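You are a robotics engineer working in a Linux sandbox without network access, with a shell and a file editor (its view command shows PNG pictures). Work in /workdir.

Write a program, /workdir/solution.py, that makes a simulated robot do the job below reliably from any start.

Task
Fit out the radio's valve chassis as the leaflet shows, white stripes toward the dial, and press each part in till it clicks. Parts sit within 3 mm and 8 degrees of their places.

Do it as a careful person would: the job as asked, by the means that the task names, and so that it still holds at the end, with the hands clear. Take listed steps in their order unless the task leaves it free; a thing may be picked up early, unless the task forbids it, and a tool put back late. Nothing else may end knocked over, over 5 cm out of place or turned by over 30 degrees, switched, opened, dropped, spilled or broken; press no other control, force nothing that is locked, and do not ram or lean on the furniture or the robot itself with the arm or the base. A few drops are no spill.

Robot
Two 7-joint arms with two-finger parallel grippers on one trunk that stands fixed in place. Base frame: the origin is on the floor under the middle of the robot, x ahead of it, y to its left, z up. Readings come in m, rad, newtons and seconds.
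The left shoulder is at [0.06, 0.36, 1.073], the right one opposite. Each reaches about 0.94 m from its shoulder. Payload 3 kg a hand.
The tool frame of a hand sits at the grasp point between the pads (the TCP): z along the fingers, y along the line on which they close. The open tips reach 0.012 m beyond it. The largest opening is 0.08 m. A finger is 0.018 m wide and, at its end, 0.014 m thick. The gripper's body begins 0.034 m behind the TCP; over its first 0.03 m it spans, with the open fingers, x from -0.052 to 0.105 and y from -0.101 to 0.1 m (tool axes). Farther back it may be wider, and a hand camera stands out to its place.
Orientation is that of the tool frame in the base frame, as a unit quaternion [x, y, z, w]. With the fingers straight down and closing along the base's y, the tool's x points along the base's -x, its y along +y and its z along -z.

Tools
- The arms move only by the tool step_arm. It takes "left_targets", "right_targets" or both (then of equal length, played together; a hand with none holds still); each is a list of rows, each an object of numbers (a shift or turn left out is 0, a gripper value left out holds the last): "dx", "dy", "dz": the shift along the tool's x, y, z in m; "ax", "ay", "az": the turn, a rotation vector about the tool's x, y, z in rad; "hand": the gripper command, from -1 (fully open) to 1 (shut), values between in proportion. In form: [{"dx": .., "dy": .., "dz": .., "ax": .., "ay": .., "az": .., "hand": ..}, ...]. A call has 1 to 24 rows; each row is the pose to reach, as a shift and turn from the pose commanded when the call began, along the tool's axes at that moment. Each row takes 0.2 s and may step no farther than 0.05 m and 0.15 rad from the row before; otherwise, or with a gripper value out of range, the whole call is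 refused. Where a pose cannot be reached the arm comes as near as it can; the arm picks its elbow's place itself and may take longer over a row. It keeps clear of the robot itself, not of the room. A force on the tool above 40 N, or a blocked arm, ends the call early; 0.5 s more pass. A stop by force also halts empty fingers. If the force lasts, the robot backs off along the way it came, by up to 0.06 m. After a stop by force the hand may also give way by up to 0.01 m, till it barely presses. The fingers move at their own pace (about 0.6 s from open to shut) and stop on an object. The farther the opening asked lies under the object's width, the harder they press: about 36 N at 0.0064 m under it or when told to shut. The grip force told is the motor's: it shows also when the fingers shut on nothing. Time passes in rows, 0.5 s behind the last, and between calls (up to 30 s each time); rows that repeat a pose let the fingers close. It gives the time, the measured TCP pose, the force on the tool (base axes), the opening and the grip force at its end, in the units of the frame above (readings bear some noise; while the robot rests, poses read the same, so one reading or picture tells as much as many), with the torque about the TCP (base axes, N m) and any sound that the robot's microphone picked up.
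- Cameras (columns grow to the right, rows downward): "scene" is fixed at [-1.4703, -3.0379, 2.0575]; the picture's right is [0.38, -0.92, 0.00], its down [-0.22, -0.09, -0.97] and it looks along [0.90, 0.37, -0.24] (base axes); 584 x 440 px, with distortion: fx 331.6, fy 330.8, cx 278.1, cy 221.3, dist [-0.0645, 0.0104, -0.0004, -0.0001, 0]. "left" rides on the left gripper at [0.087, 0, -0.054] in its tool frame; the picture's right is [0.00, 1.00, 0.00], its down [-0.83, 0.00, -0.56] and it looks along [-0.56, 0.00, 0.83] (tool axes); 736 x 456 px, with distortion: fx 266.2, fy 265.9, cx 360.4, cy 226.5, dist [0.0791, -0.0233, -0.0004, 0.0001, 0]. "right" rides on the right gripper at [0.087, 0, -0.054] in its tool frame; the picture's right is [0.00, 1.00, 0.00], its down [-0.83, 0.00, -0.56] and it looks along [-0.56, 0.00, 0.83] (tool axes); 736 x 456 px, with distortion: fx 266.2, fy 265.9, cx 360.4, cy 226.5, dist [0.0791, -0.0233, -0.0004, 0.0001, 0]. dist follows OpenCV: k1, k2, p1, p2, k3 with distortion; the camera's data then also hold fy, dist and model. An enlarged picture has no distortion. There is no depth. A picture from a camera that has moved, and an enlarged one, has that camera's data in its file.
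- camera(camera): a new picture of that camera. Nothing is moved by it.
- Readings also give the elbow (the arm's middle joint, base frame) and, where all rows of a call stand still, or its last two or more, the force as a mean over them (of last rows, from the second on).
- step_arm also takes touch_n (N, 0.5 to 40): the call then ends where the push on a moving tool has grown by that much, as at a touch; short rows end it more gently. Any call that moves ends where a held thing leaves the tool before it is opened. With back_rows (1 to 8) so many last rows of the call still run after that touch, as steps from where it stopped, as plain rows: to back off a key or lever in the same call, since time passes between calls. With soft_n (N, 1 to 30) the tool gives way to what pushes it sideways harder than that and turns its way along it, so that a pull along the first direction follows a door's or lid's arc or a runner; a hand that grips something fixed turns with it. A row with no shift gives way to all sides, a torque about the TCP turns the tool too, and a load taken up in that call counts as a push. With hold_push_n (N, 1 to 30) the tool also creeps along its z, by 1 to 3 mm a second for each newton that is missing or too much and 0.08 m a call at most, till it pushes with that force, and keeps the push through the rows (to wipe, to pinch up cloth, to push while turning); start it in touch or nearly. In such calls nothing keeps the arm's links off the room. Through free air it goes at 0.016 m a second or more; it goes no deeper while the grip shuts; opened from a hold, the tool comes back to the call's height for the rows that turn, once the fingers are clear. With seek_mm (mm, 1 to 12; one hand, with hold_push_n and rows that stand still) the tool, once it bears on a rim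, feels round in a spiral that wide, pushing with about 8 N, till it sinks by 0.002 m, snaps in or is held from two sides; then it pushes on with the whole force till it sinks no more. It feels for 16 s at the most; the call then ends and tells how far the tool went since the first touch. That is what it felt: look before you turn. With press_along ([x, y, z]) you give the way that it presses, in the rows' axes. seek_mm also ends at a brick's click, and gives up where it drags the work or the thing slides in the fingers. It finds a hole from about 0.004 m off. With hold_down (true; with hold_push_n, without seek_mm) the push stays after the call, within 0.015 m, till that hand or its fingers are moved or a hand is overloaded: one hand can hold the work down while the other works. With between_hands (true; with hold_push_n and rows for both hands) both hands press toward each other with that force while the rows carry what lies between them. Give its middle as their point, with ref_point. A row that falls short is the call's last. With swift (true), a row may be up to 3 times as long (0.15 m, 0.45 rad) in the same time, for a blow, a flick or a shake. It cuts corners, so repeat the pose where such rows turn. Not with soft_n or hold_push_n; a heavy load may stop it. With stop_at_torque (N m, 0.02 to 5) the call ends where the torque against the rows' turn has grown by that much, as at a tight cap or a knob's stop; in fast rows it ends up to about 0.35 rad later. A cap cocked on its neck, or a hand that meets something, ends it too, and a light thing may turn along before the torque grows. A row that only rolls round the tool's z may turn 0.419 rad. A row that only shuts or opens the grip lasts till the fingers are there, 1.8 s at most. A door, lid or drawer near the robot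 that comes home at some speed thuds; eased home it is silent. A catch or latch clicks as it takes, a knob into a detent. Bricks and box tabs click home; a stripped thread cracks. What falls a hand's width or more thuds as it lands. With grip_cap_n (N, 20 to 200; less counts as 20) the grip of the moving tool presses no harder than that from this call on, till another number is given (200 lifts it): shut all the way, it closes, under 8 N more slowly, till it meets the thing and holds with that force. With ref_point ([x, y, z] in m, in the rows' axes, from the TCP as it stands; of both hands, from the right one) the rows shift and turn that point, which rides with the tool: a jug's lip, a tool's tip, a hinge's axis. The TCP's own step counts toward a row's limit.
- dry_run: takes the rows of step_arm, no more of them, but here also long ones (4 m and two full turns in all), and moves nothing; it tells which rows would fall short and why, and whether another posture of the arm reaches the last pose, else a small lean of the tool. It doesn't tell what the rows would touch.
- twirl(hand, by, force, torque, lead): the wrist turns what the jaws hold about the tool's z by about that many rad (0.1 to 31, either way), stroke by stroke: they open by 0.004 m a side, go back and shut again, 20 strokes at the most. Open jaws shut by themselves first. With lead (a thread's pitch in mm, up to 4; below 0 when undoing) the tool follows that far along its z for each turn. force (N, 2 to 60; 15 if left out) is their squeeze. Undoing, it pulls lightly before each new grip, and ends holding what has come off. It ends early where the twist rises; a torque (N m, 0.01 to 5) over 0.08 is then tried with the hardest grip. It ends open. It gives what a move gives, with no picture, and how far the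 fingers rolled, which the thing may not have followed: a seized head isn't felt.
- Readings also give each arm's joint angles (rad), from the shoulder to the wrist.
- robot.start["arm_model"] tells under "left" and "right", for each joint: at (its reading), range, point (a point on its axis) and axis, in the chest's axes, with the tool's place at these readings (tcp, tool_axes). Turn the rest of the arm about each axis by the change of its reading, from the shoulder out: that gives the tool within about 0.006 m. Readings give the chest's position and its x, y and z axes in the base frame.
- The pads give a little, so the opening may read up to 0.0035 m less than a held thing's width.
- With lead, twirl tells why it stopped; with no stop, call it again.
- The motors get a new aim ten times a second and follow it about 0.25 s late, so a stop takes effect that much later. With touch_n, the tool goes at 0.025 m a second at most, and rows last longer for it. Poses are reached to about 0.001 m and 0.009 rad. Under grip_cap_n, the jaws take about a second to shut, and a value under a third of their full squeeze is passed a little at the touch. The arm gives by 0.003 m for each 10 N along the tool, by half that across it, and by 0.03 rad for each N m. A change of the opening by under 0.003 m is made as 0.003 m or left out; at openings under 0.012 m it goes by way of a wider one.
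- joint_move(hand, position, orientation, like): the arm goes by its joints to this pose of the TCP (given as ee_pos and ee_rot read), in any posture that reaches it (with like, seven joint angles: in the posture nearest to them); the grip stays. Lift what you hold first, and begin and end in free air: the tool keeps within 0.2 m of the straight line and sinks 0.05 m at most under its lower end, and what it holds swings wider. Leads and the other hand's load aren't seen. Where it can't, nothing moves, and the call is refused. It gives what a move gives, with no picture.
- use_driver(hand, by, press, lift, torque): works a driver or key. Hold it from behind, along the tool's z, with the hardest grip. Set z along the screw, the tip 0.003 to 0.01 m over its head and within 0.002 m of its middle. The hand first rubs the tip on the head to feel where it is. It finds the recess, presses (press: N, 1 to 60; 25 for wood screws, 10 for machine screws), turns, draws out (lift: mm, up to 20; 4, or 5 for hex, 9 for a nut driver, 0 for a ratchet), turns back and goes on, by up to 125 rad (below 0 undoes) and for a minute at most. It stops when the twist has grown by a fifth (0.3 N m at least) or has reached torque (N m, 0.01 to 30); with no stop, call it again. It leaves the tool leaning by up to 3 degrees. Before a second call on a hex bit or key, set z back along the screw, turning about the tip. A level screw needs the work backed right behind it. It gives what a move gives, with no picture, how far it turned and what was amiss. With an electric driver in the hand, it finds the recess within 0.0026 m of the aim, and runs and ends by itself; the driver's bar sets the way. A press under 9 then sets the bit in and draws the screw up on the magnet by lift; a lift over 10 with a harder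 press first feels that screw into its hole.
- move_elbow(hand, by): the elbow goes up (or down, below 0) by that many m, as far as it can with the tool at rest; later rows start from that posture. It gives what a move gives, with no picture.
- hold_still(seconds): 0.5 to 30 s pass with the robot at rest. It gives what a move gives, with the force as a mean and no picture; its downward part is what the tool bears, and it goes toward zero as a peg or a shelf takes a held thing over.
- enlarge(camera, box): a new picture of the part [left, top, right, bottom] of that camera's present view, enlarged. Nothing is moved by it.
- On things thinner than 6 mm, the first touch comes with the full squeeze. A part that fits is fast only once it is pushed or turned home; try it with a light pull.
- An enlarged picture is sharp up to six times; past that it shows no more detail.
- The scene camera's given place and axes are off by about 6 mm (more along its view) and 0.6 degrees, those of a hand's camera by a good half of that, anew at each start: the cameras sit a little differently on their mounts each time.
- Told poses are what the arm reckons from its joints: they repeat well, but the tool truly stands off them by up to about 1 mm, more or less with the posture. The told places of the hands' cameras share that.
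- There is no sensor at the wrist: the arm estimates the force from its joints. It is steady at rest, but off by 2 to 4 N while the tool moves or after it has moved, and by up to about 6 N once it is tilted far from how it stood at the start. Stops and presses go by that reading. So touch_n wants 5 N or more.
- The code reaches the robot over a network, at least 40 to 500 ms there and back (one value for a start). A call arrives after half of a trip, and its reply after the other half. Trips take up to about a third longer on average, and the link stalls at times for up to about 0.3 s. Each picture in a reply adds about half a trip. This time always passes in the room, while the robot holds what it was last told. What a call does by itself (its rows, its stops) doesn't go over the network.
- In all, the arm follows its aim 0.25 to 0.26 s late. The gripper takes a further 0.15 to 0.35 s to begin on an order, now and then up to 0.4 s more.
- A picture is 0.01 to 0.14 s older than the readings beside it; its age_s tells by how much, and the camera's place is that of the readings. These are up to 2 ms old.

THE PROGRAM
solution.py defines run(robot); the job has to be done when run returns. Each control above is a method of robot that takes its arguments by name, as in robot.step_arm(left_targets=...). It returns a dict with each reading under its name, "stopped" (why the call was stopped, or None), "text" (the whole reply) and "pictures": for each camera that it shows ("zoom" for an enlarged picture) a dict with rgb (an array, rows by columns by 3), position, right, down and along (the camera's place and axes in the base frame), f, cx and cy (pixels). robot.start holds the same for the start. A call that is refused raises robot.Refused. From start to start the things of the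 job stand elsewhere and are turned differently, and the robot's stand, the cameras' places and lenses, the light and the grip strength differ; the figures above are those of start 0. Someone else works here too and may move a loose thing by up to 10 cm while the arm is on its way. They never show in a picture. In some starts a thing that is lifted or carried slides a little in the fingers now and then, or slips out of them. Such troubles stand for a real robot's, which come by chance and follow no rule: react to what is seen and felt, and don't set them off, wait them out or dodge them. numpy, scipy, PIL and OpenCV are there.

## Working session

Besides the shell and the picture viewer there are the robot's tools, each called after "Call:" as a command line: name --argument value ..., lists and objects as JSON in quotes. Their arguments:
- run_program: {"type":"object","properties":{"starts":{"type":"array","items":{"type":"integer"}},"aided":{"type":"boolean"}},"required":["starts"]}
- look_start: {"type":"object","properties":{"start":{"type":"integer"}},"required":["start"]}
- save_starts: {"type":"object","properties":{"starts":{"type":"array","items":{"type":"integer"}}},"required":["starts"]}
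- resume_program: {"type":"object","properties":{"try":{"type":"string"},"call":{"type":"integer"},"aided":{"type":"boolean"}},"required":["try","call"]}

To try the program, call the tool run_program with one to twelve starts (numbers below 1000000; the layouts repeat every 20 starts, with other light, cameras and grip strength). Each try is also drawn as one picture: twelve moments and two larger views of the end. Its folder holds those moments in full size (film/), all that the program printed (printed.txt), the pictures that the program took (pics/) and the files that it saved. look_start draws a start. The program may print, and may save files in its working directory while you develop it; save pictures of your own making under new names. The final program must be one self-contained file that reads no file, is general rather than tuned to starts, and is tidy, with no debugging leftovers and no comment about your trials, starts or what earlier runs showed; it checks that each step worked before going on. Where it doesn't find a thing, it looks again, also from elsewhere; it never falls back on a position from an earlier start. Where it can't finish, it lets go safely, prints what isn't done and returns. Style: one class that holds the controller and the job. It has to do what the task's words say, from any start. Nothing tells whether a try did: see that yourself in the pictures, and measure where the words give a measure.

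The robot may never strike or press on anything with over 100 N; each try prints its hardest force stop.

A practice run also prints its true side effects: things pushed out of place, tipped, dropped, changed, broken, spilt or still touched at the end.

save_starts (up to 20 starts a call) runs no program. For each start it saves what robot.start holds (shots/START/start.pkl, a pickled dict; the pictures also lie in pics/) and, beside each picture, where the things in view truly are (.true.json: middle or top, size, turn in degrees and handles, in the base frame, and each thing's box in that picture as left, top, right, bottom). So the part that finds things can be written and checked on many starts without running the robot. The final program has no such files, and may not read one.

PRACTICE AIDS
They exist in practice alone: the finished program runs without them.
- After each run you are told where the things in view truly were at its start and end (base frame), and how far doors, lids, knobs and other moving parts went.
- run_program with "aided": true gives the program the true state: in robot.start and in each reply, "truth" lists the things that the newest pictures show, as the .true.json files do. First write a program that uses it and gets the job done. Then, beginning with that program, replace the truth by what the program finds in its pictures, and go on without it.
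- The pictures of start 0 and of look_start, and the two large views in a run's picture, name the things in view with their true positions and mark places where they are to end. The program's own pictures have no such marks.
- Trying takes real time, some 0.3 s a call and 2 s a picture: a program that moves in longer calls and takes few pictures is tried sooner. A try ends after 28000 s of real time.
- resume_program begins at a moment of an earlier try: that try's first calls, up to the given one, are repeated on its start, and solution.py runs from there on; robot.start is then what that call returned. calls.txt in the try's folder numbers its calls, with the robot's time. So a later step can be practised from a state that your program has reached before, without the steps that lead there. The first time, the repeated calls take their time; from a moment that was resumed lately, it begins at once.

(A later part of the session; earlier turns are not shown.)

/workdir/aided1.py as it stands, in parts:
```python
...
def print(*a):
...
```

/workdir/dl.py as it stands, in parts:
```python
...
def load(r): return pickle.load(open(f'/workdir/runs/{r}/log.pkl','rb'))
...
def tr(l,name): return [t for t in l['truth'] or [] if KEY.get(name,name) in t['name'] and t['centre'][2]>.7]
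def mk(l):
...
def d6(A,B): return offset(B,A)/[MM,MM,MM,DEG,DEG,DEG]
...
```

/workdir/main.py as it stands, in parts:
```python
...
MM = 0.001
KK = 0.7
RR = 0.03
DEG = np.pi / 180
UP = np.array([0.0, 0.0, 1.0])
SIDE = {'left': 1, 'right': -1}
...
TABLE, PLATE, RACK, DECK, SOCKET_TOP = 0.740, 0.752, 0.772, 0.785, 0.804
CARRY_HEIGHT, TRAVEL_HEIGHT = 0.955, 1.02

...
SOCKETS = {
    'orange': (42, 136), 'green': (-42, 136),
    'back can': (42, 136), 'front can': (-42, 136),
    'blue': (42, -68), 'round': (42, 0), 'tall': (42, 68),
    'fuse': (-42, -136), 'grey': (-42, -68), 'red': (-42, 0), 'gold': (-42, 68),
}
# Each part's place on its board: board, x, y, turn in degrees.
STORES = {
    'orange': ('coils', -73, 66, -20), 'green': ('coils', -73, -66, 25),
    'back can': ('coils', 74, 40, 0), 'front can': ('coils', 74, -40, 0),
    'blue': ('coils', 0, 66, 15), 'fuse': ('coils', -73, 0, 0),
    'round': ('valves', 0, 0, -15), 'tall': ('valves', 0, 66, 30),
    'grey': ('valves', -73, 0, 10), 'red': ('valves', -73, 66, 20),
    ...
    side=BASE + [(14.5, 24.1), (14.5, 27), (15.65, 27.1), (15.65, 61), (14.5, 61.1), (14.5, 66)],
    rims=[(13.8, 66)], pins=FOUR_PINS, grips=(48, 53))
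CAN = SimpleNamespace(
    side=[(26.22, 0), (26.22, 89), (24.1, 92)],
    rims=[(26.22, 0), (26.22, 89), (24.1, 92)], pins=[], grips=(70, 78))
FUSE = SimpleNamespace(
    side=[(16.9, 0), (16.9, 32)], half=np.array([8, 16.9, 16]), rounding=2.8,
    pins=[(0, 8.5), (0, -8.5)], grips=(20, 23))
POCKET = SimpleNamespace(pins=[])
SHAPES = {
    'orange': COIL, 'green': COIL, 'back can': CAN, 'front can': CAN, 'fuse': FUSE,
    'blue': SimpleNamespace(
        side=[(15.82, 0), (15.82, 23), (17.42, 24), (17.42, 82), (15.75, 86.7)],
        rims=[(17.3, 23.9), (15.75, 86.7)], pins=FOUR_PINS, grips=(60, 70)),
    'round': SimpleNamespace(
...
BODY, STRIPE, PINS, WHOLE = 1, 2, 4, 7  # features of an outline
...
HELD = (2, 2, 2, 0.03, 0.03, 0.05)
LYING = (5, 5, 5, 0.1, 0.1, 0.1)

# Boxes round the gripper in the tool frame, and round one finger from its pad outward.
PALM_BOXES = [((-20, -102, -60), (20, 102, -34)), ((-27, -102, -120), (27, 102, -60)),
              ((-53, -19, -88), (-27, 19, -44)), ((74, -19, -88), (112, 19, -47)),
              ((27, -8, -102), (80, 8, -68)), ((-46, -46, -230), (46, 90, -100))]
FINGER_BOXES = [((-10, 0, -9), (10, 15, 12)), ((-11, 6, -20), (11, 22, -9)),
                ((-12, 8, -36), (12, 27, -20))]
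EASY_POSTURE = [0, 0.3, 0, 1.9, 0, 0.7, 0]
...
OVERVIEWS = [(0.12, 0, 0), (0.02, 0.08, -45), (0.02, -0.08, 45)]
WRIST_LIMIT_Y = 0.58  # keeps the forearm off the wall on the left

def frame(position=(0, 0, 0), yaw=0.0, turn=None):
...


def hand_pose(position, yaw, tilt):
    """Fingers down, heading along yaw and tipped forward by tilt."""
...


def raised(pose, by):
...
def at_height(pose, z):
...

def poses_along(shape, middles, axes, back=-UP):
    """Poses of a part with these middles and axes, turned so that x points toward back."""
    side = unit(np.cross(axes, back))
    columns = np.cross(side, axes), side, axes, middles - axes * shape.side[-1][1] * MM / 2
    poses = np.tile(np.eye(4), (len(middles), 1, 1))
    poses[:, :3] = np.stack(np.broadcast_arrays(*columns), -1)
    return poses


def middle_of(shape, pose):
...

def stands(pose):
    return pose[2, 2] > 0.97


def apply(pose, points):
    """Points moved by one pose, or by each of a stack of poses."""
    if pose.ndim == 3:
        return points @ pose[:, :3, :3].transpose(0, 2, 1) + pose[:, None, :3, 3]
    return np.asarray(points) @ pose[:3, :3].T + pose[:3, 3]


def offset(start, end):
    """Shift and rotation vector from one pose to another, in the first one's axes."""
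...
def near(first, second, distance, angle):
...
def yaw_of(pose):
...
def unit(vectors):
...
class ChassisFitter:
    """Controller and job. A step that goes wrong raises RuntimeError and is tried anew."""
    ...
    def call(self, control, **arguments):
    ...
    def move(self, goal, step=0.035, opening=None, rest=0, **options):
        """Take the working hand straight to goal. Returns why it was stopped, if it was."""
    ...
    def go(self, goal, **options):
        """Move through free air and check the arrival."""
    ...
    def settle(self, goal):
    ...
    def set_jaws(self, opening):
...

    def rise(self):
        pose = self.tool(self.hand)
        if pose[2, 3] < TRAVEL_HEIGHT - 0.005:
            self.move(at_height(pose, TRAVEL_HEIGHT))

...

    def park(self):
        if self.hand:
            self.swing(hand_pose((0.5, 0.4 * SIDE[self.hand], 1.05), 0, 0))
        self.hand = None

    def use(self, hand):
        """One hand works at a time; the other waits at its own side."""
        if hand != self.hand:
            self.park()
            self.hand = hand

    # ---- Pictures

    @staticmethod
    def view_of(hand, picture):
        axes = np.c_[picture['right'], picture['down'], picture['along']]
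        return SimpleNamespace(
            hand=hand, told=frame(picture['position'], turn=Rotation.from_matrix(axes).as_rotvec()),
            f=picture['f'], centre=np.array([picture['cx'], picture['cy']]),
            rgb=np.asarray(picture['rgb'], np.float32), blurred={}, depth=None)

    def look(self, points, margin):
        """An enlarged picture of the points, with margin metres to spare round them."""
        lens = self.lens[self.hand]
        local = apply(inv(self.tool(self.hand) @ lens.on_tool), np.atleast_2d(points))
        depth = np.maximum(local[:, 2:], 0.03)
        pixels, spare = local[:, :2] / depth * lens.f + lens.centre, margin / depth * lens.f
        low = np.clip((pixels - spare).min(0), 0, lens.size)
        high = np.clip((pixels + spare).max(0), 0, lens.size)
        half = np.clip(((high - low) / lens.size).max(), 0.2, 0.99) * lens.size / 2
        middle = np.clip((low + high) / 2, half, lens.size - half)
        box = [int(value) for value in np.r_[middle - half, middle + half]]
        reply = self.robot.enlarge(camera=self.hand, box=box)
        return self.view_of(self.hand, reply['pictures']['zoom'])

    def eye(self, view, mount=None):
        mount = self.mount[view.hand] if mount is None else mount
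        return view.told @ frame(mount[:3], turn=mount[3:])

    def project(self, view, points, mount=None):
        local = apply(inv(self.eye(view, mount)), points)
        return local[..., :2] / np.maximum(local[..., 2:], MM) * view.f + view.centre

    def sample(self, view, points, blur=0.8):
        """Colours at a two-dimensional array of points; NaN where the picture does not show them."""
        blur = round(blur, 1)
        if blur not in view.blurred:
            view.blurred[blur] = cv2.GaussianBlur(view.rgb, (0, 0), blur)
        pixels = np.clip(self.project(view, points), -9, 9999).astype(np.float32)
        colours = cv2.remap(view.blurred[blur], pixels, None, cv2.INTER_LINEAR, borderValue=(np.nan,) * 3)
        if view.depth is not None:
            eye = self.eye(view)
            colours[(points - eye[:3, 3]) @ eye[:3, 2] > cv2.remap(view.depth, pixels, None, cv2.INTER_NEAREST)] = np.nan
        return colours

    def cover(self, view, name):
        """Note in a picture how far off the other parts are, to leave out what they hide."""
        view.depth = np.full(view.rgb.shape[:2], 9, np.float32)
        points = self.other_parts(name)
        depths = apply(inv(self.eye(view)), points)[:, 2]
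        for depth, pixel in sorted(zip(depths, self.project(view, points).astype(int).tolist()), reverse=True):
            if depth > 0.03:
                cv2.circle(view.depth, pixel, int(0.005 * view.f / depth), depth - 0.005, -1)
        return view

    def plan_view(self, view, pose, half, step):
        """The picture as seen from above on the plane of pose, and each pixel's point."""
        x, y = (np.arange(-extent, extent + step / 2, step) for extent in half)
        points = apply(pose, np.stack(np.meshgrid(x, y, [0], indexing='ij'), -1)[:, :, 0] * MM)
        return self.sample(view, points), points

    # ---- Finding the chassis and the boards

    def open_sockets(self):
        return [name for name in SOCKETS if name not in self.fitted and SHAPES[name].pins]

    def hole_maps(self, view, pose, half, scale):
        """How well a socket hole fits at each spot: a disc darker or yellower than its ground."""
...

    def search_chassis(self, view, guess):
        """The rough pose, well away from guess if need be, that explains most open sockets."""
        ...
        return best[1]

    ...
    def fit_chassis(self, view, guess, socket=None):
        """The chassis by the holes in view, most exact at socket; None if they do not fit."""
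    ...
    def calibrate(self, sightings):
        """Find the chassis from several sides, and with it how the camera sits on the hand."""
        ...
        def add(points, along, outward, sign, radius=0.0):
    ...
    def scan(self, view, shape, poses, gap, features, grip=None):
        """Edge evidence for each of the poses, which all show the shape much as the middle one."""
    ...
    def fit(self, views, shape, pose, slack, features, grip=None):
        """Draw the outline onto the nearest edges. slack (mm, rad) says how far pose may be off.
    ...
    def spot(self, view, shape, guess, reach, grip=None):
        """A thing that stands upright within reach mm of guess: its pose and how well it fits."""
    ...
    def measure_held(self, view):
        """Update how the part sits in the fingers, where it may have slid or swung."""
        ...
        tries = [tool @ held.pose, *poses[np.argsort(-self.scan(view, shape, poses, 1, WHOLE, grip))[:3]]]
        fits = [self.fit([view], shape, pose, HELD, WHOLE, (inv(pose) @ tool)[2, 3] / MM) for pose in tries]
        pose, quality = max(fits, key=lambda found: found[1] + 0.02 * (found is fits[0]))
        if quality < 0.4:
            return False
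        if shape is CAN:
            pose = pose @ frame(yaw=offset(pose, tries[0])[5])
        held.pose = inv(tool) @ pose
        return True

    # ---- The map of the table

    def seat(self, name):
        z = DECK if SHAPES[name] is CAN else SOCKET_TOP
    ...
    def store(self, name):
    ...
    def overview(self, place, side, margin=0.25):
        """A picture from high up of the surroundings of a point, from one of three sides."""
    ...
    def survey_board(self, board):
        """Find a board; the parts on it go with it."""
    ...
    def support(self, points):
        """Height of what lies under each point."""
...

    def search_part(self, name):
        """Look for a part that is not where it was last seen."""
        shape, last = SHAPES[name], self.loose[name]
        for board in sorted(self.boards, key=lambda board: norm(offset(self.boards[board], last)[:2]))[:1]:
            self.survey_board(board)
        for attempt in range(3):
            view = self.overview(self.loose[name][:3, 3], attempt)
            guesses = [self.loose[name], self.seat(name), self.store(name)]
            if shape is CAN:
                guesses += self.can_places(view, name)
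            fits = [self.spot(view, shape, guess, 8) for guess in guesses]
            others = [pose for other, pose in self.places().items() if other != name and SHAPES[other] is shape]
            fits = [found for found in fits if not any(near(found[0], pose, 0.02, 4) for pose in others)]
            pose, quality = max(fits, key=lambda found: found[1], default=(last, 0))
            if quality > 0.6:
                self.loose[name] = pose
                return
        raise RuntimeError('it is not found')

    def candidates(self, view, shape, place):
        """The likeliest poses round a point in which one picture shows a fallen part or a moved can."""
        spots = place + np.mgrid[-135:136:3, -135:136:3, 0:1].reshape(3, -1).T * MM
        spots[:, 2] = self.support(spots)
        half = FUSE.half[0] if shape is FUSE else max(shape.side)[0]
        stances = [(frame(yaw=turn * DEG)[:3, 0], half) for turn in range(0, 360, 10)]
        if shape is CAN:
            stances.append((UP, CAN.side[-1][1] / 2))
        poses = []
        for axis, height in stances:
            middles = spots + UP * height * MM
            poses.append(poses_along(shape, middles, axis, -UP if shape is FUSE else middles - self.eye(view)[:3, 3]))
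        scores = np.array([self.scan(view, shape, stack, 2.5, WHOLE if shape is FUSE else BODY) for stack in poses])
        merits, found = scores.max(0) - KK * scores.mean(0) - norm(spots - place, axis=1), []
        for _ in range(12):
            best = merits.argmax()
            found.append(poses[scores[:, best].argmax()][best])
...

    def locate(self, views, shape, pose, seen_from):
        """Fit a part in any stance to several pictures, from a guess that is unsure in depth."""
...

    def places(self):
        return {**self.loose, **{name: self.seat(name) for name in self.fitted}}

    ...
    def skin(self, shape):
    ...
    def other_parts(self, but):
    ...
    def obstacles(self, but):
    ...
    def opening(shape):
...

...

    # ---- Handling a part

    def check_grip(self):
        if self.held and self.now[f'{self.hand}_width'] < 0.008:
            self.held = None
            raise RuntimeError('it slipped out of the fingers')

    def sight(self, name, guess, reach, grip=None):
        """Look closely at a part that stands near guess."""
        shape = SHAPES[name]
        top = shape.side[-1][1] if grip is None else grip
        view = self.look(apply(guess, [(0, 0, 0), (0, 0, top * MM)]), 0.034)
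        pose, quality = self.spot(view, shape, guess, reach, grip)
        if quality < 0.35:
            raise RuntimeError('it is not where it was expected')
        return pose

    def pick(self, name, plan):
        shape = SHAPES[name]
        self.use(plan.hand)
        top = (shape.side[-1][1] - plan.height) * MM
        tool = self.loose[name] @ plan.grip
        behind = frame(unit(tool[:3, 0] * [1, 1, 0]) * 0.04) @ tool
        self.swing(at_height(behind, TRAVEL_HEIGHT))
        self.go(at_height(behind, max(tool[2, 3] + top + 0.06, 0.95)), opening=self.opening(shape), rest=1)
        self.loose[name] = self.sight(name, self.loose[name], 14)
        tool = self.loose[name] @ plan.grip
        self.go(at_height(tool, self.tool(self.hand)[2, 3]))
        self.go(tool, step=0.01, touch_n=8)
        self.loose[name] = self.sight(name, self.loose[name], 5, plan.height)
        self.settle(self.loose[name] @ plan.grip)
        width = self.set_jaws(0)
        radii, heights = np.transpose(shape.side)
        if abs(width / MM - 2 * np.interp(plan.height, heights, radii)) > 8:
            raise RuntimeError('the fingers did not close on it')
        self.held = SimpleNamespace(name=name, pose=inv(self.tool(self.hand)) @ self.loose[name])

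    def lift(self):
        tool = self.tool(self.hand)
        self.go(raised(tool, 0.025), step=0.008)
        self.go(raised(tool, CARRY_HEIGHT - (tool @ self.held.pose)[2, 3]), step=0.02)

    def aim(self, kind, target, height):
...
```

```bash
cd /workdir && python - <<'E'
s=open('main.py').read()
s=s.replace("KK = 0.7\nRR = 0.03\n","").replace("KK * scores","0.6 * scores").replace("< RR]","< 0.022]")
s=s.replace("CARRY_HEIGHT, TRAVEL_HEIGHT = 0.955, 1.02","CARRY_HEIGHT, TRAVEL_HEIGHT, TURN_HEIGHT = 0.955, 1.02, 1.08")
s=s.replace("grips=(48, 53))","grips=(45, 48, 53))").replace("pins=[], grips=(70, 78))","pins=[], grips=(69, 73, 78))").replace("grips=(60, 70))","grips=(60, 65, 70))").replace("grips=(20, 23))","grips=(21, 23))")
s=s.replace("back=-UP):","back=(0.01, 0, -1)):")
s=s.replace("# Each part's place on its board","COVERED = {'back can': 'orange', 'front can': 'green'}\n# Each part's place on its board")
s=s.replace("WRIST_LIMIT_Y = 0.58  # keeps the forearm off the wall on the left","SEARCH_SHIFTS = [(0, 0), (-0.06, 0.2), (-0.06, -0.2), (0.18, 0.1), (0.18, -0.1)]\nARM_LIMIT_Y, ARM_LIMIT_Z = 0.58, 0.82  # keep elbow and wrist off the wall and the table")
s=s.replace("WRIST_LIMIT_Y","ARM_LIMIT_Y")
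# moving
a=s.index('    def rise(self):');b=s.index('    def park(self):')
s=s[:a]+'''    def rise(self, height=TRAVEL_HEIGHT):
        pose = self.tool(self.hand)
        if pose[2, 3] < height - 0.005:
            self.move(at_height(pose, height))

    def swing(self, goal, posture=EASY_POSTURE):
        """Take the hand by the joints, high over the table, to goal in about that posture."""
        self.rise(TURN_HEIGHT if self.held else TRAVEL_HEIGHT)
        try:
            self.call('joint_move', hand=self.hand, position=goal[:3, 3].tolist(), like=list(map(float, posture)),
                      orientation=Rotation.from_matrix(goal[:3, :3]).as_quat().tolist())
        except self.robot.Refused:
            self.move(goal)

'''+s[b:]
# measure_held
s=s.replace('''        fits = [self.fit([view], shape, pose, HELD, WHOLE, (inv(pose) @ tool)[2, 3] / MM) for pose in tries]
        pose, quality = max(fits, key=lambda found: found[1] + 0.02 * (found is fits[0]))
        if quality < 0.4:
            return False
        if shape is CAN:
            pose = pose @ frame(yaw=offset(pose, tries[0])[5])
''','''        fits = [self.fit([view], shape, pose, HELD, WHOLE, (inv(pose) @ tool)[2, 3] / MM) for pose in tries]
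        pose, quality = max(fits, key=lambda found: found[1] + 0.02 * (found is fits[0]))
        if shape is CAN:
            pose = pose @ frame(yaw=offset(pose, tries[0])[5])
        elif shape is not FUSE:
            turned = [pose @ frame(yaw=turn * DEG) for turn in range(0, 360, 4)]
            scores = [self.scan(view, shape, start[None], 0.6, STRIPE | PINS)[0] for start in turned]
            if max(scores) > scores[0] + 0.03:
                pose, quality = self.fit([view], shape, turned[np.argmax(scores)], HELD, WHOLE, grip)
        if quality < 0.4:
            return False
''')
# search
a=s.index('    def search_part(');b=s.index('    def candidates(')
s=s[:a]+'''    def search_part(self, name):
        """Look for a part that has been moved or has fallen, ever farther from where it was."""
        shape = SHAPES[name]
        self.survey_board(min(self.boards, key=lambda board: norm(offset(self.boards[board], self.loose[name])[:2])))
        last = self.loose[name]
        for shift in SEARCH_SHIFTS:
            place = np.r_[last[:2, 3] + shift, RACK]
            views = self.views_round(name, place, 0.15)
            fits = [self.locate(views, shape, guess, views[0]) for guess in (last, self.seat(name), self.store(name))]
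            if max(quality for _, quality in fits) < 0.65:
                fits += [self.locate(views, shape, guess, view)
                         for view in views for guess in self.candidates(view, shape, place)]
            pose, quality = max(fits, key=lambda found: found[1] + 0.03 * (found in fits[:0]))
            if quality > 0.48:
                views = self.views_round(name, middle_of(shape, pose), 0.065)
                pose, quality = self.fit_either_way(views, shape, pose)
            if quality > 0.58:
                self.loose[name] = self.resting(name, pose)
                return True
        return False

    def views_round(self, name, place, margin):
        self.use('left' if place[1] > 0 else 'right')
        return [self.cover(self.overview(place, side, margin), name) for side in range(3)]

    def resting(self, name, pose):
        """A pose as planning wants it: upright and turned as last known, or lying with x down."""
        shape = SHAPES[name]
        if stands(pose):
            return frame(pose[:3, 3], yaw_of(self.loose[name] if shape.pins and stands(self.loose[name]) else self.chassis))
        if shape is FUSE:
            return pose @ frame(yaw=np.pi * (pose[2, 0] > 0))
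        return poses_along(shape, middle_of(shape, pose)[None], pose[:3, 2])[0]

'''.replace(" + 0.03 * (found in fits[:0])","")+s[b:]
a=s.index('    def locate(');b=s.index('    def places(')
s=s[:a]+'''    def locate(self, views, shape, pose, seen_in):
        """Fit a part in any stance to several pictures, from a guess that is unsure in depth."""
        noise = np.random.default_rng(0)
        for depth, across, gap in ((16, 2, 3), (5, 2.5, 2), (2, 1.5, 1.5)):
            ends = apply(pose, np.outer([0, shape.side[-1][1] * MM], UP))
            shifts = noise.normal(size=(2001, 2, 1)) * depth * unit(ends - self.eye(seen_in)[:3, 3])
            shifts += noise.normal(size=shifts.shape) * across
            shifts[len(shifts) // 2] = 0
            ends = ends + shifts * MM
            poses = poses_along(shape, ends.mean(1), unit(ends[:, 1] - ends[:, 0]), pose[:3, 0])
            pose = poses[sum(self.scan(view, shape, poses, gap, fallen_features(shape, pose)) for view in views).argmax()]
        return self.fit_either_way(views, shape, pose)

    def fit_either_way(self, views, shape, pose):
        middle = frame(middle_of(shape, np.eye(4)))
        starts = [pose @ middle @ frame(turn=[turn * DEG, 0, 0]) @ inv(middle)
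                  for turn in range(0, 360, 90 if shape is FUSE else 180)]
        fits = [self.fit(views, shape, start, LYING, fallen_features(shape, start)) for start in starts]
        return max(fits, key=lambda found: found[1] + 0.03 * stands(found[0]))

'''+s[b:]
s=s.replace('''def apply(pose, points):''','''def fallen_features(shape, pose):
    """What can be counted on to show when a part's turn about its own axis is not known."""
    return WHOLE if shape is FUSE and not stands(pose) else BODY


def apply(pose, points):''')
s=s.replace("WHOLE if shape is FUSE else BODY) for stack in poses])","fallen_features(shape, stack[0]))\n                           for stack in poses])")
# planning
a=s.index('    @staticmethod\n    def clearance(');b=s.index('    # ---- Handling a part')
s=s[:a]+'''    @staticmethod
    def clearance(points, tool, boxes):
        """Least distance from the points to boxes in the tool frame."""
        local = apply(inv(tool), points)
        local = local[(abs(local - [0.03, 0, -0.06]) < [0.1, 0.12, 0.09]).all(1)]
        outside = abs(local[:, None] - boxes.mean(1)) - abs(boxes[:, 1] - boxes[:, 0]) / 2
        return (norm(np.maximum(outside, 0), axis=2) + np.minimum(outside.max(2), 0)).min(initial=0.05)

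    def ease(self, hand, tool, shape, points):
        """Merit of a tool pose by the room round the open gripper and the reach to spare."""
        axis = tool[:3, 2]
        wrist = tool[:3, 3] - 0.207 * axis
        span = wrist - [0.06, 0.36 * SIDE[hand], 1.073]
        reach = 0.719 - np.hypot(span @ axis, norm(np.cross(span, axis)) - 0.088)
        if reach < 0.012 or wrist[1] > ARM_LIMIT_Y:
            return None
        finger = FINGER_BOXES + [0, self.opening(shape) / 2, 0]
        boxes = np.vstack([PALM_BOXES, finger, finger * [1, -1, 1]])
        corners = apply(tool, np.vstack([boxes[:, ends, range(3)] for ends in product((0, 1), repeat=3)]))
        room = min(self.clearance(points, tool, boxes), (corners[:, 2] - self.support(corners)).min())
        return np.array([min(room, 0.009) / MM, min(reach, 0.04) * 200]) if room > 0.002 else None

    def posture(self, hand, tool):
        """Joint angles, well within their ranges, that give a tool pose; None if there are none."""
        start = self.robot.start
        arm = {key: np.array(value) for key, value in start['arm_model'][hand].items()}
        flange = frame(arm['tcp'], turn=Rotation.from_matrix(arm['tool_axes'].T).as_rotvec())

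        def misses(angles):
            pose, joints = frame(start['chest position']), []
            for point, turn in zip(arm['point'], arm['axis'] * (angles - arm['at'])[:, None]):
                joints.append(apply(pose, point))
                pose = pose @ frame(point, turn=turn) @ frame(-point)
            beyond = np.maximum((np.array(joints)[3:5, 1:] - [ARM_LIMIT_Y, ARM_LIMIT_Z]) * [1, -1], 0)
            return np.r_[offset(pose @ flange, tool) * [1, 1, 1, 0.3, 0.3, 0.3], beyond.ravel() * 0.2,
                         (angles - EASY_POSTURE) * 0.003]

        for twist in (0, 1.6, -1.6):
            result = least_squares(misses, np.add(EASY_POSTURE, [0, 0, 0, 0, twist, 0, 0]), ftol=0.01, max_nfev=40,
                                   bounds=(arm['range'] + [0.15, -0.15]).T)
            if norm(result.fun[:-7]) < 0.002:
                return result.x
        return None

    def grips(self, shape, upright):
        """Ways to take a standing or a lying part: tool poses in its frame, with their merits."""
        tilts, yaws, rises = ((range(5, 51, 5), range(-50, 51, 10), [0]) if upright else
                              (range(40, 101, 10), (-20, 0, 20), (0, 3, 6, 10)))
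        for height, tilt, rise in product(shape.grips, tilts, rises):
            grip = hand_pose((-rise * MM, 0, height * MM), 0, tilt * DEG)
            if self.clearance(self.skin(shape), grip, PALM_BOXES) > 0.003:
                for yaw in [0] if shape is FUSE else yaws:
                    yield frame(yaw=yaw * DEG) @ grip, -abs(tilt - 30) / 20 - abs(yaw) / 50 - height / 10 - rise * 0.7

    def plan(self, name, source, targets):
        """The best trip from source to one of the targets (kind, pose), or None."""
        shape, points, trips = SHAPES[name], self.obstacles(name), []
        for hand, (grip, merit) in product(SIDE, self.grips(shape, stands(source))):
            start = self.ease(hand, source @ grip, shape, points)
            for kind, target in [] if start is None else targets:
                end = self.ease(hand, target @ grip, shape, points)
                if end is not None:
                    trips.append(SimpleNamespace(hand=hand, grip=grip, kind=kind, target=target,
                                                 merit=merit + np.minimum(start, end).sum() + (hand == 'left')))
        trips.sort(key=lambda trip: -trip.merit)
        for _ in range(25):
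            if not trips:
                break
            best = trips.pop(0)
            best.postures = [self.posture(best.hand, end @ best.grip) for end in (source, best.target)]
            if best.postures[0] is None:
                trips = [trip for trip in trips if trip.hand != best.hand or not near(trip.grip, best.grip, 1, 0.05)]
            elif best.postures[1] is not None:
                return best
        return None

    def route(self, name):
        """The next trip. A standing part goes to its seat and a lying one is stood up; where no
        hand can do that at once, the part is first put where one can."""
        source = self.loose[name]
        if stands(source):
            goals, stops = [('seat', self.seat(name))], self.stands_for(name, [-10])
        else:
            goals, stops = self.stands_for(name, range(-75, 76, 25)), self.beds_for(name)
        trip = self.plan(name, source, goals)
        for stop in [] if trip else stops:
            trip = self.plan(name, source, [stop])
            if trip and self.plan(name, stop[1], goals):
                return trip
        if trip and trip.kind in (goals[0][0], goals[-1][0]) and False:
            pass
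        return trip

'''+s[b:]
a=s.index("        trip = self.plan(name, source, goals)");b=s.index('    # ---- Handling a part')
s=s[:a]+'''        trip = self.plan(name, source, goals)
        if trip:
            return trip
        for kind, place in stops:
            trip = self.plan(name, source, [(kind, place)])
            if trip and self.plan(name, place, goals):
                return trip
        return None

    def vacant(self, name, places):
        others, own = self.other_parts(name)[:, :2], self.skin(SHAPES[name])[::5]
        return [(kind, place) for kind, place in places
                if norm(apply(place, own)[:, None, :2] - others, axis=2).min() > 0.012]

    def stands_for(self, name, yaws):
        """Free places where a part can stand."""
        spots = [('pocket', self.store(other)[:3, 3]) for other in STORES if SHAPES[other].pins]
        if SHAPES[name] is CAN:
            spots.append(('flat', np.r_[apply(self.chassis, (-0.15, -0.11, 0))[:2], TABLE]))
        return self.vacant(name, [(kind, frame(spot, yaw * DEG)) for kind, spot in spots for yaw in yaws])

    def beds_for(self, name):
        """Free places in front of the chassis where a part can lie."""
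        shape = SHAPES[name]
        middles = apply(self.chassis, [(-0.135, y, 0) for y in (-0.08, 0.08)])
        middles[:, 2] = TABLE + half_thickness(shape) * MM
        return self.vacant(name, [('bed', pose) for turn in (-90, 90, -60, 60)
                                  for pose in poses_along(shape, middles, frame(yaw=turn * DEG)[:3, 0])])

'''+s[b:]
s=s.replace('''        half = FUSE.half[0] if shape is FUSE else max(shape.side)[0]
        stances = [(frame(yaw=turn * DEG)[:3, 0], half) for''','''        stances = [(frame(yaw=turn * DEG)[:3, 0], half_thickness(shape)) for''')
s=s.replace('''def stands(pose):''','''def half_thickness(shape):
    return FUSE.half[0] if shape is FUSE else max(shape.side)[0]


def stands(pose):''')
s=s.replace('''PALM_BOXES = [((-20, -102, -60), (20, 102, -34)), ((-27, -102, -120), (27, 102, -60)),
              ((-53, -19, -88), (-27, 19, -44)), ((74, -19, -88), (112, 19, -47)),
              ((27, -8, -102), (80, 8, -68)), ((-46, -46, -230), (46, 90, -100))]
FINGER_BOXES = [((-10, 0, -9), (10, 15, 12)), ((-11, 6, -20), (11, 22, -9)),
                ((-12, 8, -36), (12, 27, -20))]''','''PALM_BOXES = MM * np.array([
    ((-20, -102, -60), (20, 102, -34)), ((-27, -102, -120), (27, 102, -60)), ((-53, -19, -88), (-27, 19, -44)),
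    ((74, -19, -88), (112, 19, -47)), ((27, -8, -102), (80, 8, -68)), ((-46, -46, -230), (46, 90, -100))])
FINGER_BOXES = MM * np.array([
    ((-10, 0, -9), (10, 15, 12)), ((-11, 6, -20), (11, 22, -9)), ((-12, 8, -36), (12, 27, -20))])''')
# handling
a=s.index('    def check_grip(self):')
s=s[:a]+'''    def check_grip(self):
        if self.held and self.now[f'{self.hand}_width'] < 0.008:
            self.loose[self.held.name][:2, 3] = (self.tool(self.hand) @ self.held.pose)[:2, 3]
            self.held = None
            raise RuntimeError('it slipped out of the fingers')

    def sight(self, name, guess, reach, grip=None):
        """Look closely at a part that stands or lies near guess."""
        shape = SHAPES[name]
        top = shape.side[-1][1] if grip is None else grip
        view = self.look(apply(guess, [(0, 0, 0), (0, 0, top * MM)]), 0.034)
        if stands(guess):
            pose, quality = self.spot(view, shape, guess, reach, grip)
        else:
            pose, quality = self.fit([view], shape, guess, RESTING, fallen_features(shape, guess))
        if quality < 0.35:
            raise RuntimeError('it is not where it was expected')
        return pose

    def pick(self, name, trip):
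        shape, height = SHAPES[name], trip.grip[2, 3] / MM
        self.use(trip.hand)
        tool = self.loose[name] @ trip.grip
        behind = frame(unit(tool[:3, 0] * [1, 1, 0]) * 0.04) @ tool
        self.swing(at_height(behind, TRAVEL_HEIGHT), trip.postures[0])
        top = apply(self.loose[name], self.skin(shape))[:, 2].max()
        self.go(at_height(behind, max(top + 0.06, 0.95)), opening=self.opening(shape), rest=1)
        self.loose[name] = self.sight(name, self.loose[name], 14)
        tool = self.loose[name] @ trip.grip
        self.go(at_height(tool, self.tool(self.hand)[2, 3]))
        self.go(tool, step=0.01, touch_n=8)
        self.loose[name] = self.sight(name, self.loose[name], 5, height)
        self.settle(self.loose[name] @ trip.grip)
        width = self.set_jaws(0)
        radii, heights = np.transpose(shape.side)
        if abs(width / MM - 2 * np.interp(height, heights, radii)) > 8:
            raise RuntimeError('the fingers did not close on it')
        tool = self.tool(self.hand)
        self.held = SimpleNamespace(name=name, pose=inv(tool) @ self.loose[name], taken=tool, posture=trip.postures[0])

    def lift(self):
        tool = self.tool(self.hand)
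        self.go(raised(tool, 0.025), step=0.008)
        self.go(raised(tool, CARRY_HEIGHT - (tool @ self.held.pose)[2, 3]), step=0.02)

    def aim(self, kind, target, height):
        """Hold the part upright at height over its target, as one picture shows both."""
        name = self.held.name
        for _ in range(4):
            self.go(raised(target, height) @ inv(self.held.pose), step=0.01, rest=1, touch_n=8)
            view = self.look([target[:3, 3], self.tool(self.hand)[:3, 3] - UP * 0.012], 0.024)
            if not self.measure_held(view):
                raise RuntimeError('it is not seen in the fingers')
            part = self.tool(self.hand) @ self.held.pose
            if kind == 'seat':
                if abs(offset(part, target)[5]) > 20 * DEG:
                    raise RuntimeError('its stripe points the wrong way')
                chassis = self.fit_chassis(view, self.chassis, name)
                if chassis is None:
                    raise RuntimeError('its socket is not seen')
                self.chassis = chassis
                target = self.seat(name)
            elif kind == 'pocket':
                target, quality = self.spot(view, POCKET, frame(target[:3, 3], yaw_of(part)), 10)
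                if quality < 0.35:
                    raise RuntimeError('the pocket is not seen')
            if near(part, raised(target, height), 0.003, 2 * DEG):
                break
        return target

    def gap_over(self, target):
        return (self.tool(self.hand) @ self.held.pose)[2, 3] - target[2, 3]

    def push(self, target, force):
        """Straight down, a little past the target, till the push reaches force."""
        tool = self.tool(self.hand)
        self.move(raised(tool, -self.gap_over(target) - 0.002 - force * 0.0007), step=0.002, touch_n=force)
        self.check_grip()
        return self.gap_over(target)

    def lower(self, kind, target, posture):
        """Bring the held part over its target and let it down into it."""
        shape = SHAPES[self.held.name]
        above = at_height(target, CARRY_HEIGHT) @ inv(self.held.pose)
        if norm(offset(self.tool(self.hand), above)[3:]) > 65 * DEG:
            self.swing(at_height(above, TURN_HEIGHT), posture)
        self.go(above, step=0.03)
        if kind == 'bed':
            self.go(raised(target, 0.02) @ inv(self.held.pose), step=0.01, touch_n=8)
            self.push(target, 5)
            return target
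        onto_coil = shape is CAN and kind == 'seat'
        if onto_coil:
            target = self.aim(kind, target, 0.1)
        entered = 0.003 if kind != 'seat' else 0.007 if onto_coil else 0.012
        for dx, dy in ((0, 0), (0, 0), (1, 0), (-1, 0), (0, 1), (0, -1), (2, 0), (-2, 0)):
            target = self.aim(kind, target, 0.03 if onto_coil else 0.06 if shape is CAN else 0.042)
            self.settle(target @ frame((dx * 0.0012, dy * 0.0012, 0.02)) @ inv(self.held.pose))
            if self.push(target, 6) < entered or self.push(target, 10) < entered:
                return target
        raise RuntimeError('it does not go in')

    def press_home(self, seat):
        for force in (22, 28, 34):
            self.push(seat, force)
            if self.clicked:
                return

    def release(self):
        name, pose = self.held.name, self.tool(self.hand) @ self.held.pose
        self.loose[name] = frame(pose[:3, 3], yaw_of(pose)) if stands(pose) else pose
        self.held = None
        self.set_jaws(self.opening(SHAPES[name]))

    def carry(self, name, trip):
        """One trip of a part. Returns whether it is home."""
        kind, target = trip.kind, trip.target
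        in_socket = near(self.loose[name], self.seat(name), 0.006, 10 * DEG)
        self.pick(name, trip)
        self.clicked = False
        if not in_socket:
            self.lift()
            target = self.lower(kind, target, trip.postures[1])
        if kind == 'seat':
            self.press_home(target)
        gap, grip = self.gap_over(target), inv(self.held.pose)[2, 3] / MM
        self.release()
        if kind != 'bed':
            self.loose[name] = self.sight(name, target, 5, grip)
        self.go(raised(self.tool(self.hand), 0.03), step=0.01)
        self.rise()
        if kind != 'seat':
            return False
        if not (self.clicked or (in_socket and gap < 0.0015)):
            raise RuntimeError('it did not click')
        if not near(self.loose[name], target, 0.003, 8 * DEG):
            raise RuntimeError('it does not sit right')
        return True

    def put_back(self):
        """Set the held part down where it was taken from."""
        held = self.held
        source, kind = self.loose[held.name], 'bed'
        if stands(source):
            source = frame(source[:3, 3], yaw_of(held.taken @ held.pose))
            kind = 'pocket' if SHAPES[held.name].pins else 'flat'
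        else:
            source = held.taken @ held.pose
        try:
            self.lift()
            self.lower(kind, source, held.posture)
        except RuntimeError:
            if self.held:
                self.push(source, 6)
        if self.held:
            self.release()

    def survey_chassis(self):
        self.use('left')
        for side in range(3):
            view = self.overview(self.chassis[:3, 3], side)
            chassis = self.fit_chassis(view, self.search_chassis(view, self.chassis))
            if chassis is not None:
                self.chassis = at_height(chassis, SOCKET_TOP)
                return

    def fit_part(self, name):
        lost = False
        for _ in range(10):
            try:
                if lost or not stands(self.loose[name]):
                    self.survey_chassis()
                    if not self.search_part(name):
                        print(f'{name}: it is not found')
                        return
                lost, trip = False, self.route(name)
                if trip is None:
                    print(f'{name}: no hand can get at it')
                    return
                if self.carry(name, trip):
                    self.fitted.append(name)
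                    del self.loose[name]
                    return
            except (RuntimeError, self.robot.Refused) as trouble:
                print(f'{name}: {trouble}')
                if self.held:
                    self.put_back()
                if self.hand:
                    self.set_jaws(self.opening(SHAPES[name]))
                    self.rise()
                lost = True

    def survey(self):
        sightings = []
        for hand in SIDE:
            self.use(hand)
        for hand, board in (('right', 'coils'), ('left', 'valves')):
            self.use(hand)
            self.swing(hand_pose((0.62, 0.12 + 0.2 * SIDE[hand], 1.05), 0, 0))
            self.set_jaws(0.08)
            self.calibrate(sightings)
            self.survey_board(board)

    def do_job(self):
        for _ in range(3):
            try:
                self.survey()
            except (RuntimeError, self.robot.Refused) as trouble:
                print(f'survey: {trouble}')
                continue
            # A part that cannot be had in its turn gets another when the others are out of the way.
            for name in 2 * list(SOCKETS):
                if name in self.loose and COVERED.get(name) not in self.loose:
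                    self.fit_part(name)
            break
        self.park()
        missing = [name for name in SOCKETS if name not in self.fitted]
        print('Not fitted: ' + ', '.join(missing) if missing else 'All parts are fitted.')


def run(robot):
    ChassisFitter(robot).do_job()
'''
s=s.replace("LYING = (5, 5, 5, 0.1, 0.1, 0.1)","RESTING = (0.3, 1, 1, 0.02, 0.005, 0.005)\nLYING = (5, 5, 5, 0.1, 0.1, 0.1)")
open('main.py','w').write(s)
E
cat > t11.py <<'E'
from dl import *
st=pickle.load(open(sorted(glob.glob('shots/*/start.pkl'))[0],'rb'))
def show(p): return 'None' if p is None else '%s %s h%d y%d t%d m%.0f'%(p.hand[0],p.kind[:3],round(p.grip[2,3]*1000),round(yaw_of(p.grip@frame(turn=[0,np.pi,0]))/DEG),round(np.degrees(np.arccos(-p.grip[2,2]))),p.merit)
if __name__=='__main__':
  for r in ['014_start5','014_start11','014_start15','014_start17','014_start18','014_start34','016_start8','016_start9','016_start10','015_start3']:
    l=[l for l in load(r) if l['tag'].startswith('sight')][0];v,_=mk(l);v.robot=SimpleNamespace(start=st);t0=time.time();o=''
    for n in SOCKETS:
        for k in range(3):
            p=v.route(n);o+=f'{n[:2]}:{show(p)}; '
            if p is None or p.kind=='seat': break
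            v.loose[n]=p.target
        v.fitted.append(n)
        if len(v.loose)>0: del v.loose[n]
    print(r[9:],'%.0fs'%(time.time()-t0),o,flush=True)
E
python t11.py
```

```text
5 4s or:l sea h45 y0 t30 m14; gr:l sea h45 y-40 t50 m8; ba:r poc h69 y-50 t20 m9; ba:l sea h73 y-30 t30 m10; fr:r poc h69 y0 t20 m10; fr:l sea h73 y0 t30 m11; bl:l sea h60 y-30 t30 m11; ro:l sea h60 y-40 t10 m9; ta:l sea h92 y40 t30 m8; fu:l sea h23 y0 t30 m14; gr:l sea h75 y20 t30 m10; re:l sea h45 y-30 t25 m13; go:l sea h56 y-50 t15 m11; 
11 5s or:l sea h45 y0 t30 m14; gr:r poc h45 y0 t30 m12; gr:l sea h45 y0 t30 m14; ba:r poc h69 y-50 t20 m9; ba:l sea h73 y-30 t30 m10; fr:r poc h69 y0 t20 m10; fr:l sea h73 y0 t30 m11; bl:l sea h60 y-30 t40 m11; ro:l sea h60 y-40 t10 m9; ta:l sea h92 y40 t30 m8; fu:r sea h23 y0 t15 m14; gr:l sea h75 y20 t30 m10; re:l sea h45 y-30 t25 m13; go:l sea h56 y-50 t15 m11; 
15 4s or:l sea h45 y0 t30 m14; gr:r poc h45 y0 t30 m12; gr:l sea h45 y0 t30 m14; ba:r poc h73 y-50 t25 m8; ba:l sea h73 y-30 t30 m10; fr:r poc h69 y0 t20 m10; fr:l sea h73 y0 t30 m11; bl:l sea h60 y-40 t45 m10; ro:l sea h60 y-40 t10 m10; ta:l sea h92 y40 t30 m8; fu:r sea h23 y0 t15 m14; gr:l sea h75 y20 t30 m10; re:l sea h45 y-30 t25 m13; go:l sea h56 y-50 t15 m11; 
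17 5s or:l sea h45 y0 t30 m14; gr:r poc h45 y0 t30 m12; gr:l sea h45 y0 t30 m14; ba:r poc h78 y-50 t15 m4; ba:l sea h73 y-30 t30 m10; fr:r poc h69 y0 t20 m10; fr:l sea h73 y0 t30 m11; bl:l sea h65 y-30 t40 m10; ro:l sea h60 y-40 t10 m10; ta:l sea h92 y40 t30 m8; fu:r sea h23 y0 t15 m14; gr:l sea h75 y20 t30 m10; re:l sea h45 y-30 t25 m13; go:l sea h56 y-50 t15 m11; 
18 4s or:l sea h45 y0 t30 m14; gr:l sea h45 y-30 t50 m9; ba:r poc h69 y-50 t20 m9; ba:l sea h73 y-30 t30 m10; fr:r poc h69 y0 t20 m10; fr:l sea h73 y0 t30 m11; bl:l sea h60 y-30 t30 m11; ro:l sea h60 y-40 t15 m5; ta:l sea h92 y40 t30 m8; fu:l sea h23 y0 t30 m14; gr:l sea h75 y20 t30 m10; re:l sea h45 y-30 t25 m13; go:l sea h56 y-50 t15 m11; 
34 4s or:l sea h45 y0 t30 m14; gr:r poc h45 y0 t30 m12; gr:l sea h45 y0 t30 m14; ba:r poc h73 y-50 t25 m6; ba:l sea h73 y-30 t30 m10; fr:r poc h69 y0 t20 m10; fr:l sea h73 y0 t30 m11; bl:l sea h60 y-40 t35 m11; ro:l sea h60 y-40 t15 m7; ta:l sea h92 y40 t30 m8; fu:r sea h23 y0 t15 m14; gr:l sea h75 y20 t30 m10; re:l sea h45 y-30 t25 m13; go:l sea h56 y-50 t15 m11; 
8 5s or:l sea h45 y0 t30 m14; gr:r poc h45 y0 t30 m12; gr:l sea h45 y0 t30 m14; ba:r poc h69 y-50 t20 m9; ba:l sea h73 y-30 t30 m10; fr:r poc h69 y0 t20 m10; fr:l sea h73 y0 t30 m11; bl:l sea h60 y-30 t35 m11; ro:l sea h60 y-40 t10 m10; ta:l sea h92 y40 t30 m8; fu:r sea h23 y0 t15 m14; gr:l sea h75 y20 t30 m10; re:l sea h45 y-30 t25 m13; go:l sea h56 y-50 t15 m11; 
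9 4s or:l sea h45 y0 t30 m14; gr:l sea h45 y-50 t50 m9; ba:r poc h69 y-50 t20 m9; ba:l sea h73 y-30 t30 m10; fr:r poc h69 y0 t20 m10; fr:l sea h73 y0 t30 m11; bl:l sea h60 y-30 t30 m11; ro:l sea h60 y-40 t15 m7; ta:l sea h92 y40 t30 m8; fu:r sea h23 y0 t15 m14; gr:l sea h75 y20 t30 m10; re:l sea h45 y-30 t25 m13; go:l sea h56 y-50 t15 m11; 
10 4s or:l sea h45 y0 t30 m14; gr:l sea h45 y-50 t50 m9; ba:r poc h69 y-50 t20 m9; ba:l sea h73 y-30 t30 m10; fr:r poc h69 y0 t20 m10; fr:l sea h73 y0 t30 m11; bl:l sea h60 y-30 t35 m11; ro:l sea h60 y-40 t15 m7; ta:l sea h92 y40 t30 m8; fu:r sea h23 y0 t15 m14; gr:l sea h75 y20 t30 m10; re:l sea h45 y-30 t25 m13; go:l sea h56 y-50 t15 m11; 
3 4s or:l sea h45 y0 t30 m14; gr:l sea h45 y-40 t50 m10; ba:r poc h69 y-50 t20 m9; ba:l sea h73 y-30 t30 m10; fr:r poc h69 y0 t20 m10; fr:l sea h73 y0 t30 m11; bl:l sea h60 y-40 t30 m11; ro:l sea h60 y-40 t15 m6; ta:l sea h92 y40 t30 m8; fu:l sea h23 y0 t35 m14; gr:l sea h75 y20 t30 m10; re:l sea h45 y-30 t25 m13; go:l sea h56 y-50 t15 m11; 
```

```bash
cd /workdir && python -m py_compile main.py && wc -l main.py && cat > t12.py <<'E'
from dl import *
D=collections.defaultdict(list);rng=np.random.default_rng(1)
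for r in ['013_start14']+[f'014_start{s}' for s in (5,6,11,15,16,17,18,19,25,34)]:
    L=load(r)
    for i,l in enumerate(L):
        if not l['tag'].startswith('aim') or 'can' in l['tag'] or 'fuse' in l['tag']: continue
        v,w=mk(l);n=v.held.name;sh=SHAPES[n];a=v.held.pose.copy();ok=v.measure_held(w);A=l['tool']@v.held.pose
        sc=np.array([v.scan(w,sh,(A@frame(yaw=t*DEG))[None],.6,STRIPE|PINS)[0] for t in range(0,360,4)])
        sp=np.array([v.scan(w,sh,(A@frame(yaw=t*DEG))[None],.6,PINS)[0] for t in range(0,360,4)])
        turn=d6(v.held.pose,a)[5]
        v.held.pose=a@frame(yaw=rng.uniform(.5,5.8));v.measure_held(w);e=d6(l['tool']@v.held.pose,A)
        D[n].append([sc[0]-sc[5:-4].max(),sp[0]-sp[5:-4].max(),abs(turn),norm(e[:3]),abs(e[5])])
for n,x in D.items():
    x=np.array(x);print(n,len(x),'margin min %.2f pins-only min %.2f med %.2f| turn max %.1f | from random yaw: shift max %.1f yaw max %.1f bad %d'%(x[:,0].min(),x[:,1].min(),np.median(x[:,1]),x[:,2].max(),x[:,3].max(),x[:,4].max(),(x[:,4]>5).sum()))
E
python t12.py
```

```text
1131 main.py
orange 11 margin min 0.07 pins-only min -0.01 med 0.01| turn max 0.5 | from random yaw: shift max 0.6 yaw max 0.1 bad 0
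green 21 margin min 0.02 pins-only min -0.02 med 0.01| turn max 2.5 | from random yaw: shift max 1.8 yaw max 178.5 bad 2
blue 15 margin min 0.14 pins-only min 0.05 med 0.08| turn max 2.9 | from random yaw: shift max 2.7 yaw max 0.4 bad 0
round 12 margin min 0.08 pins-only min 0.01 med 0.08| turn max 2.2 | from random yaw: shift max 0.4 yaw max 0.3 bad 0
tall 24 margin min 0.03 pins-only min -0.03 med 0.11| turn max 3.6 | from random yaw: shift max 2.6 yaw max 1.6 bad 0
grey 9 margin min 0.14 pins-only min -0.17 med 0.12| turn max 2.5 | from random yaw: shift max 0.8 yaw max 0.2 bad 0
red 8 margin min 0.19 pins-only min 0.05 med 0.08| turn max 2.9 | from random yaw: shift max 0.4 yaw max 0.4 bad 0
gold 9 margin min 0.03 pins-only min -0.14 med 0.11| turn max 179.2 | from random yaw: shift max 0.4 yaw max 1.8 bad 0
```

```bash
cd /workdir && cat > t13.py <<'E'
from t11 import *
import os
cases=[('015_start0','round'),('015_start1','round'),('016_start10','blue'),('016_start10','grey'),('016_start12','blue'),('016_start12','gold'),('016_start13','orange'),('016_start13','gold'),('016_start25','orange'),('016_start8','red'),('016_start9','grey'),('014_start6','back can'),('013_start14','fuse')]
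if not os.path.exists('lying.pkl'):
    out=[]
    for r,n in cases:
        L=load(r);i={'014':23,'013':60}.get(r[:3]) or [i for i,l in enumerate(L) if l['tag']=='overview '+n][0];ls=L[i:i+3]
        v,_=mk(ls[0]);sh=SHAPES[n];t=max(tr(ls[0],n),key=lambda t:t['tilt']);V=[v.cover(v.view_of(l['h'],l['pic']),n) for l in ls]
        a=np.radians(np.arange(0,360,5));s=np.radians(t['tilt']);ax=np.c_[np.cos(a)*np.sin(s),np.sin(a)*np.sin(s),0*a+np.cos(s)]
        T,q=max([v.fit(V,sh,p,LYING,fallen_features(sh,p)) for p in poses_along(sh,t['centre']+ax*.008*bool(sh.pins),ax)],key=lambda f:f[1])
        Fq=v.fit(V,sh,T@frame(UP*sh.side[-1][1]*MM,turn=[np.pi,0,0]),LYING,fallen_features(sh,T))[1]
        l=dict(ls[0]);l['pic']=dict(l['pic']);out.append((r,n,l,v.resting(n,T),q,Fq))
    pickle.dump(out,open('lying.pkl','wb'))
for r,n,l,T,q,Fq in pickle.load(open('lying.pkl','rb')):
    v,_=mk(l);v.robot=SimpleNamespace(start=st);t0=time.time();o=''
    for m in SOCKETS:
        if m==n: break
        if m in v.loose: del v.loose[m];v.fitted.append(m)
    v.loose[n]=T
    for k in range(4):
        p=v.route(n);o+=show(p)+('' if p is None else ' x%d'%(p.grip[0,3]*1000))+'; '
        if p is None or p.kind=='seat': break
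        v.loose[n]=p.target
    print(r[4:],n,'q%.2f flip %.2f'%(q,Fq),'pins toward %.0f'%np.degrees(np.arctan2(-T[1,2],-T[0,2])),'%.0fs'%(time.time()-t0),o,flush=True)
E
python t13.py
```

```text
start0 round q0.68 flip 0.16 pins toward 45 1s None; 
start1 round q0.67 flip 0.20 pins toward 79 2s l bed h60 y-20 t80 m-4 x-9; l poc h60 y-20 t40 m-3 x-9; l sea h60 y-30 t30 m8 x0; 
start10 blue q0.76 flip 0.57 pins toward -162 1s None; 
start10 grey q0.80 flip 0.53 pins toward -157 2s l poc h49 y0 t60 m8 x0; l sea h75 y0 t30 m10 x0; 
start12 blue q0.77 flip 0.52 pins toward -116 1s None; 
start12 gold q0.80 flip 0.38 pins toward -159 3s None; 
start13 orange q0.76 flip 0.58 pins toward 141 2s None; 
start13 gold q0.65 flip 0.37 pins toward -178 2s None; 
start25 orange q0.84 flip 0.62 pins toward 132 1s r poc h48 y0 t60 m2 x-6; l sea h45 y10 t30 m13 x0; 
start8 red q0.78 flip 0.36 pins toward 160 1s None; 
start9 grey q0.76 flip 0.35 pins toward 148 1s l poc h75 y0 t50 m6 x-3; l sea h75 y0 t30 m10 x0; 
start6 back can q0.76 flip 0.66 pins toward 16 1s r poc h73 y0 t40 m3 x0; l sea h73 y30 t30 m10 x0; 
start14 fuse q0.86 flip 0.62 pins toward 171 0s None; 
```

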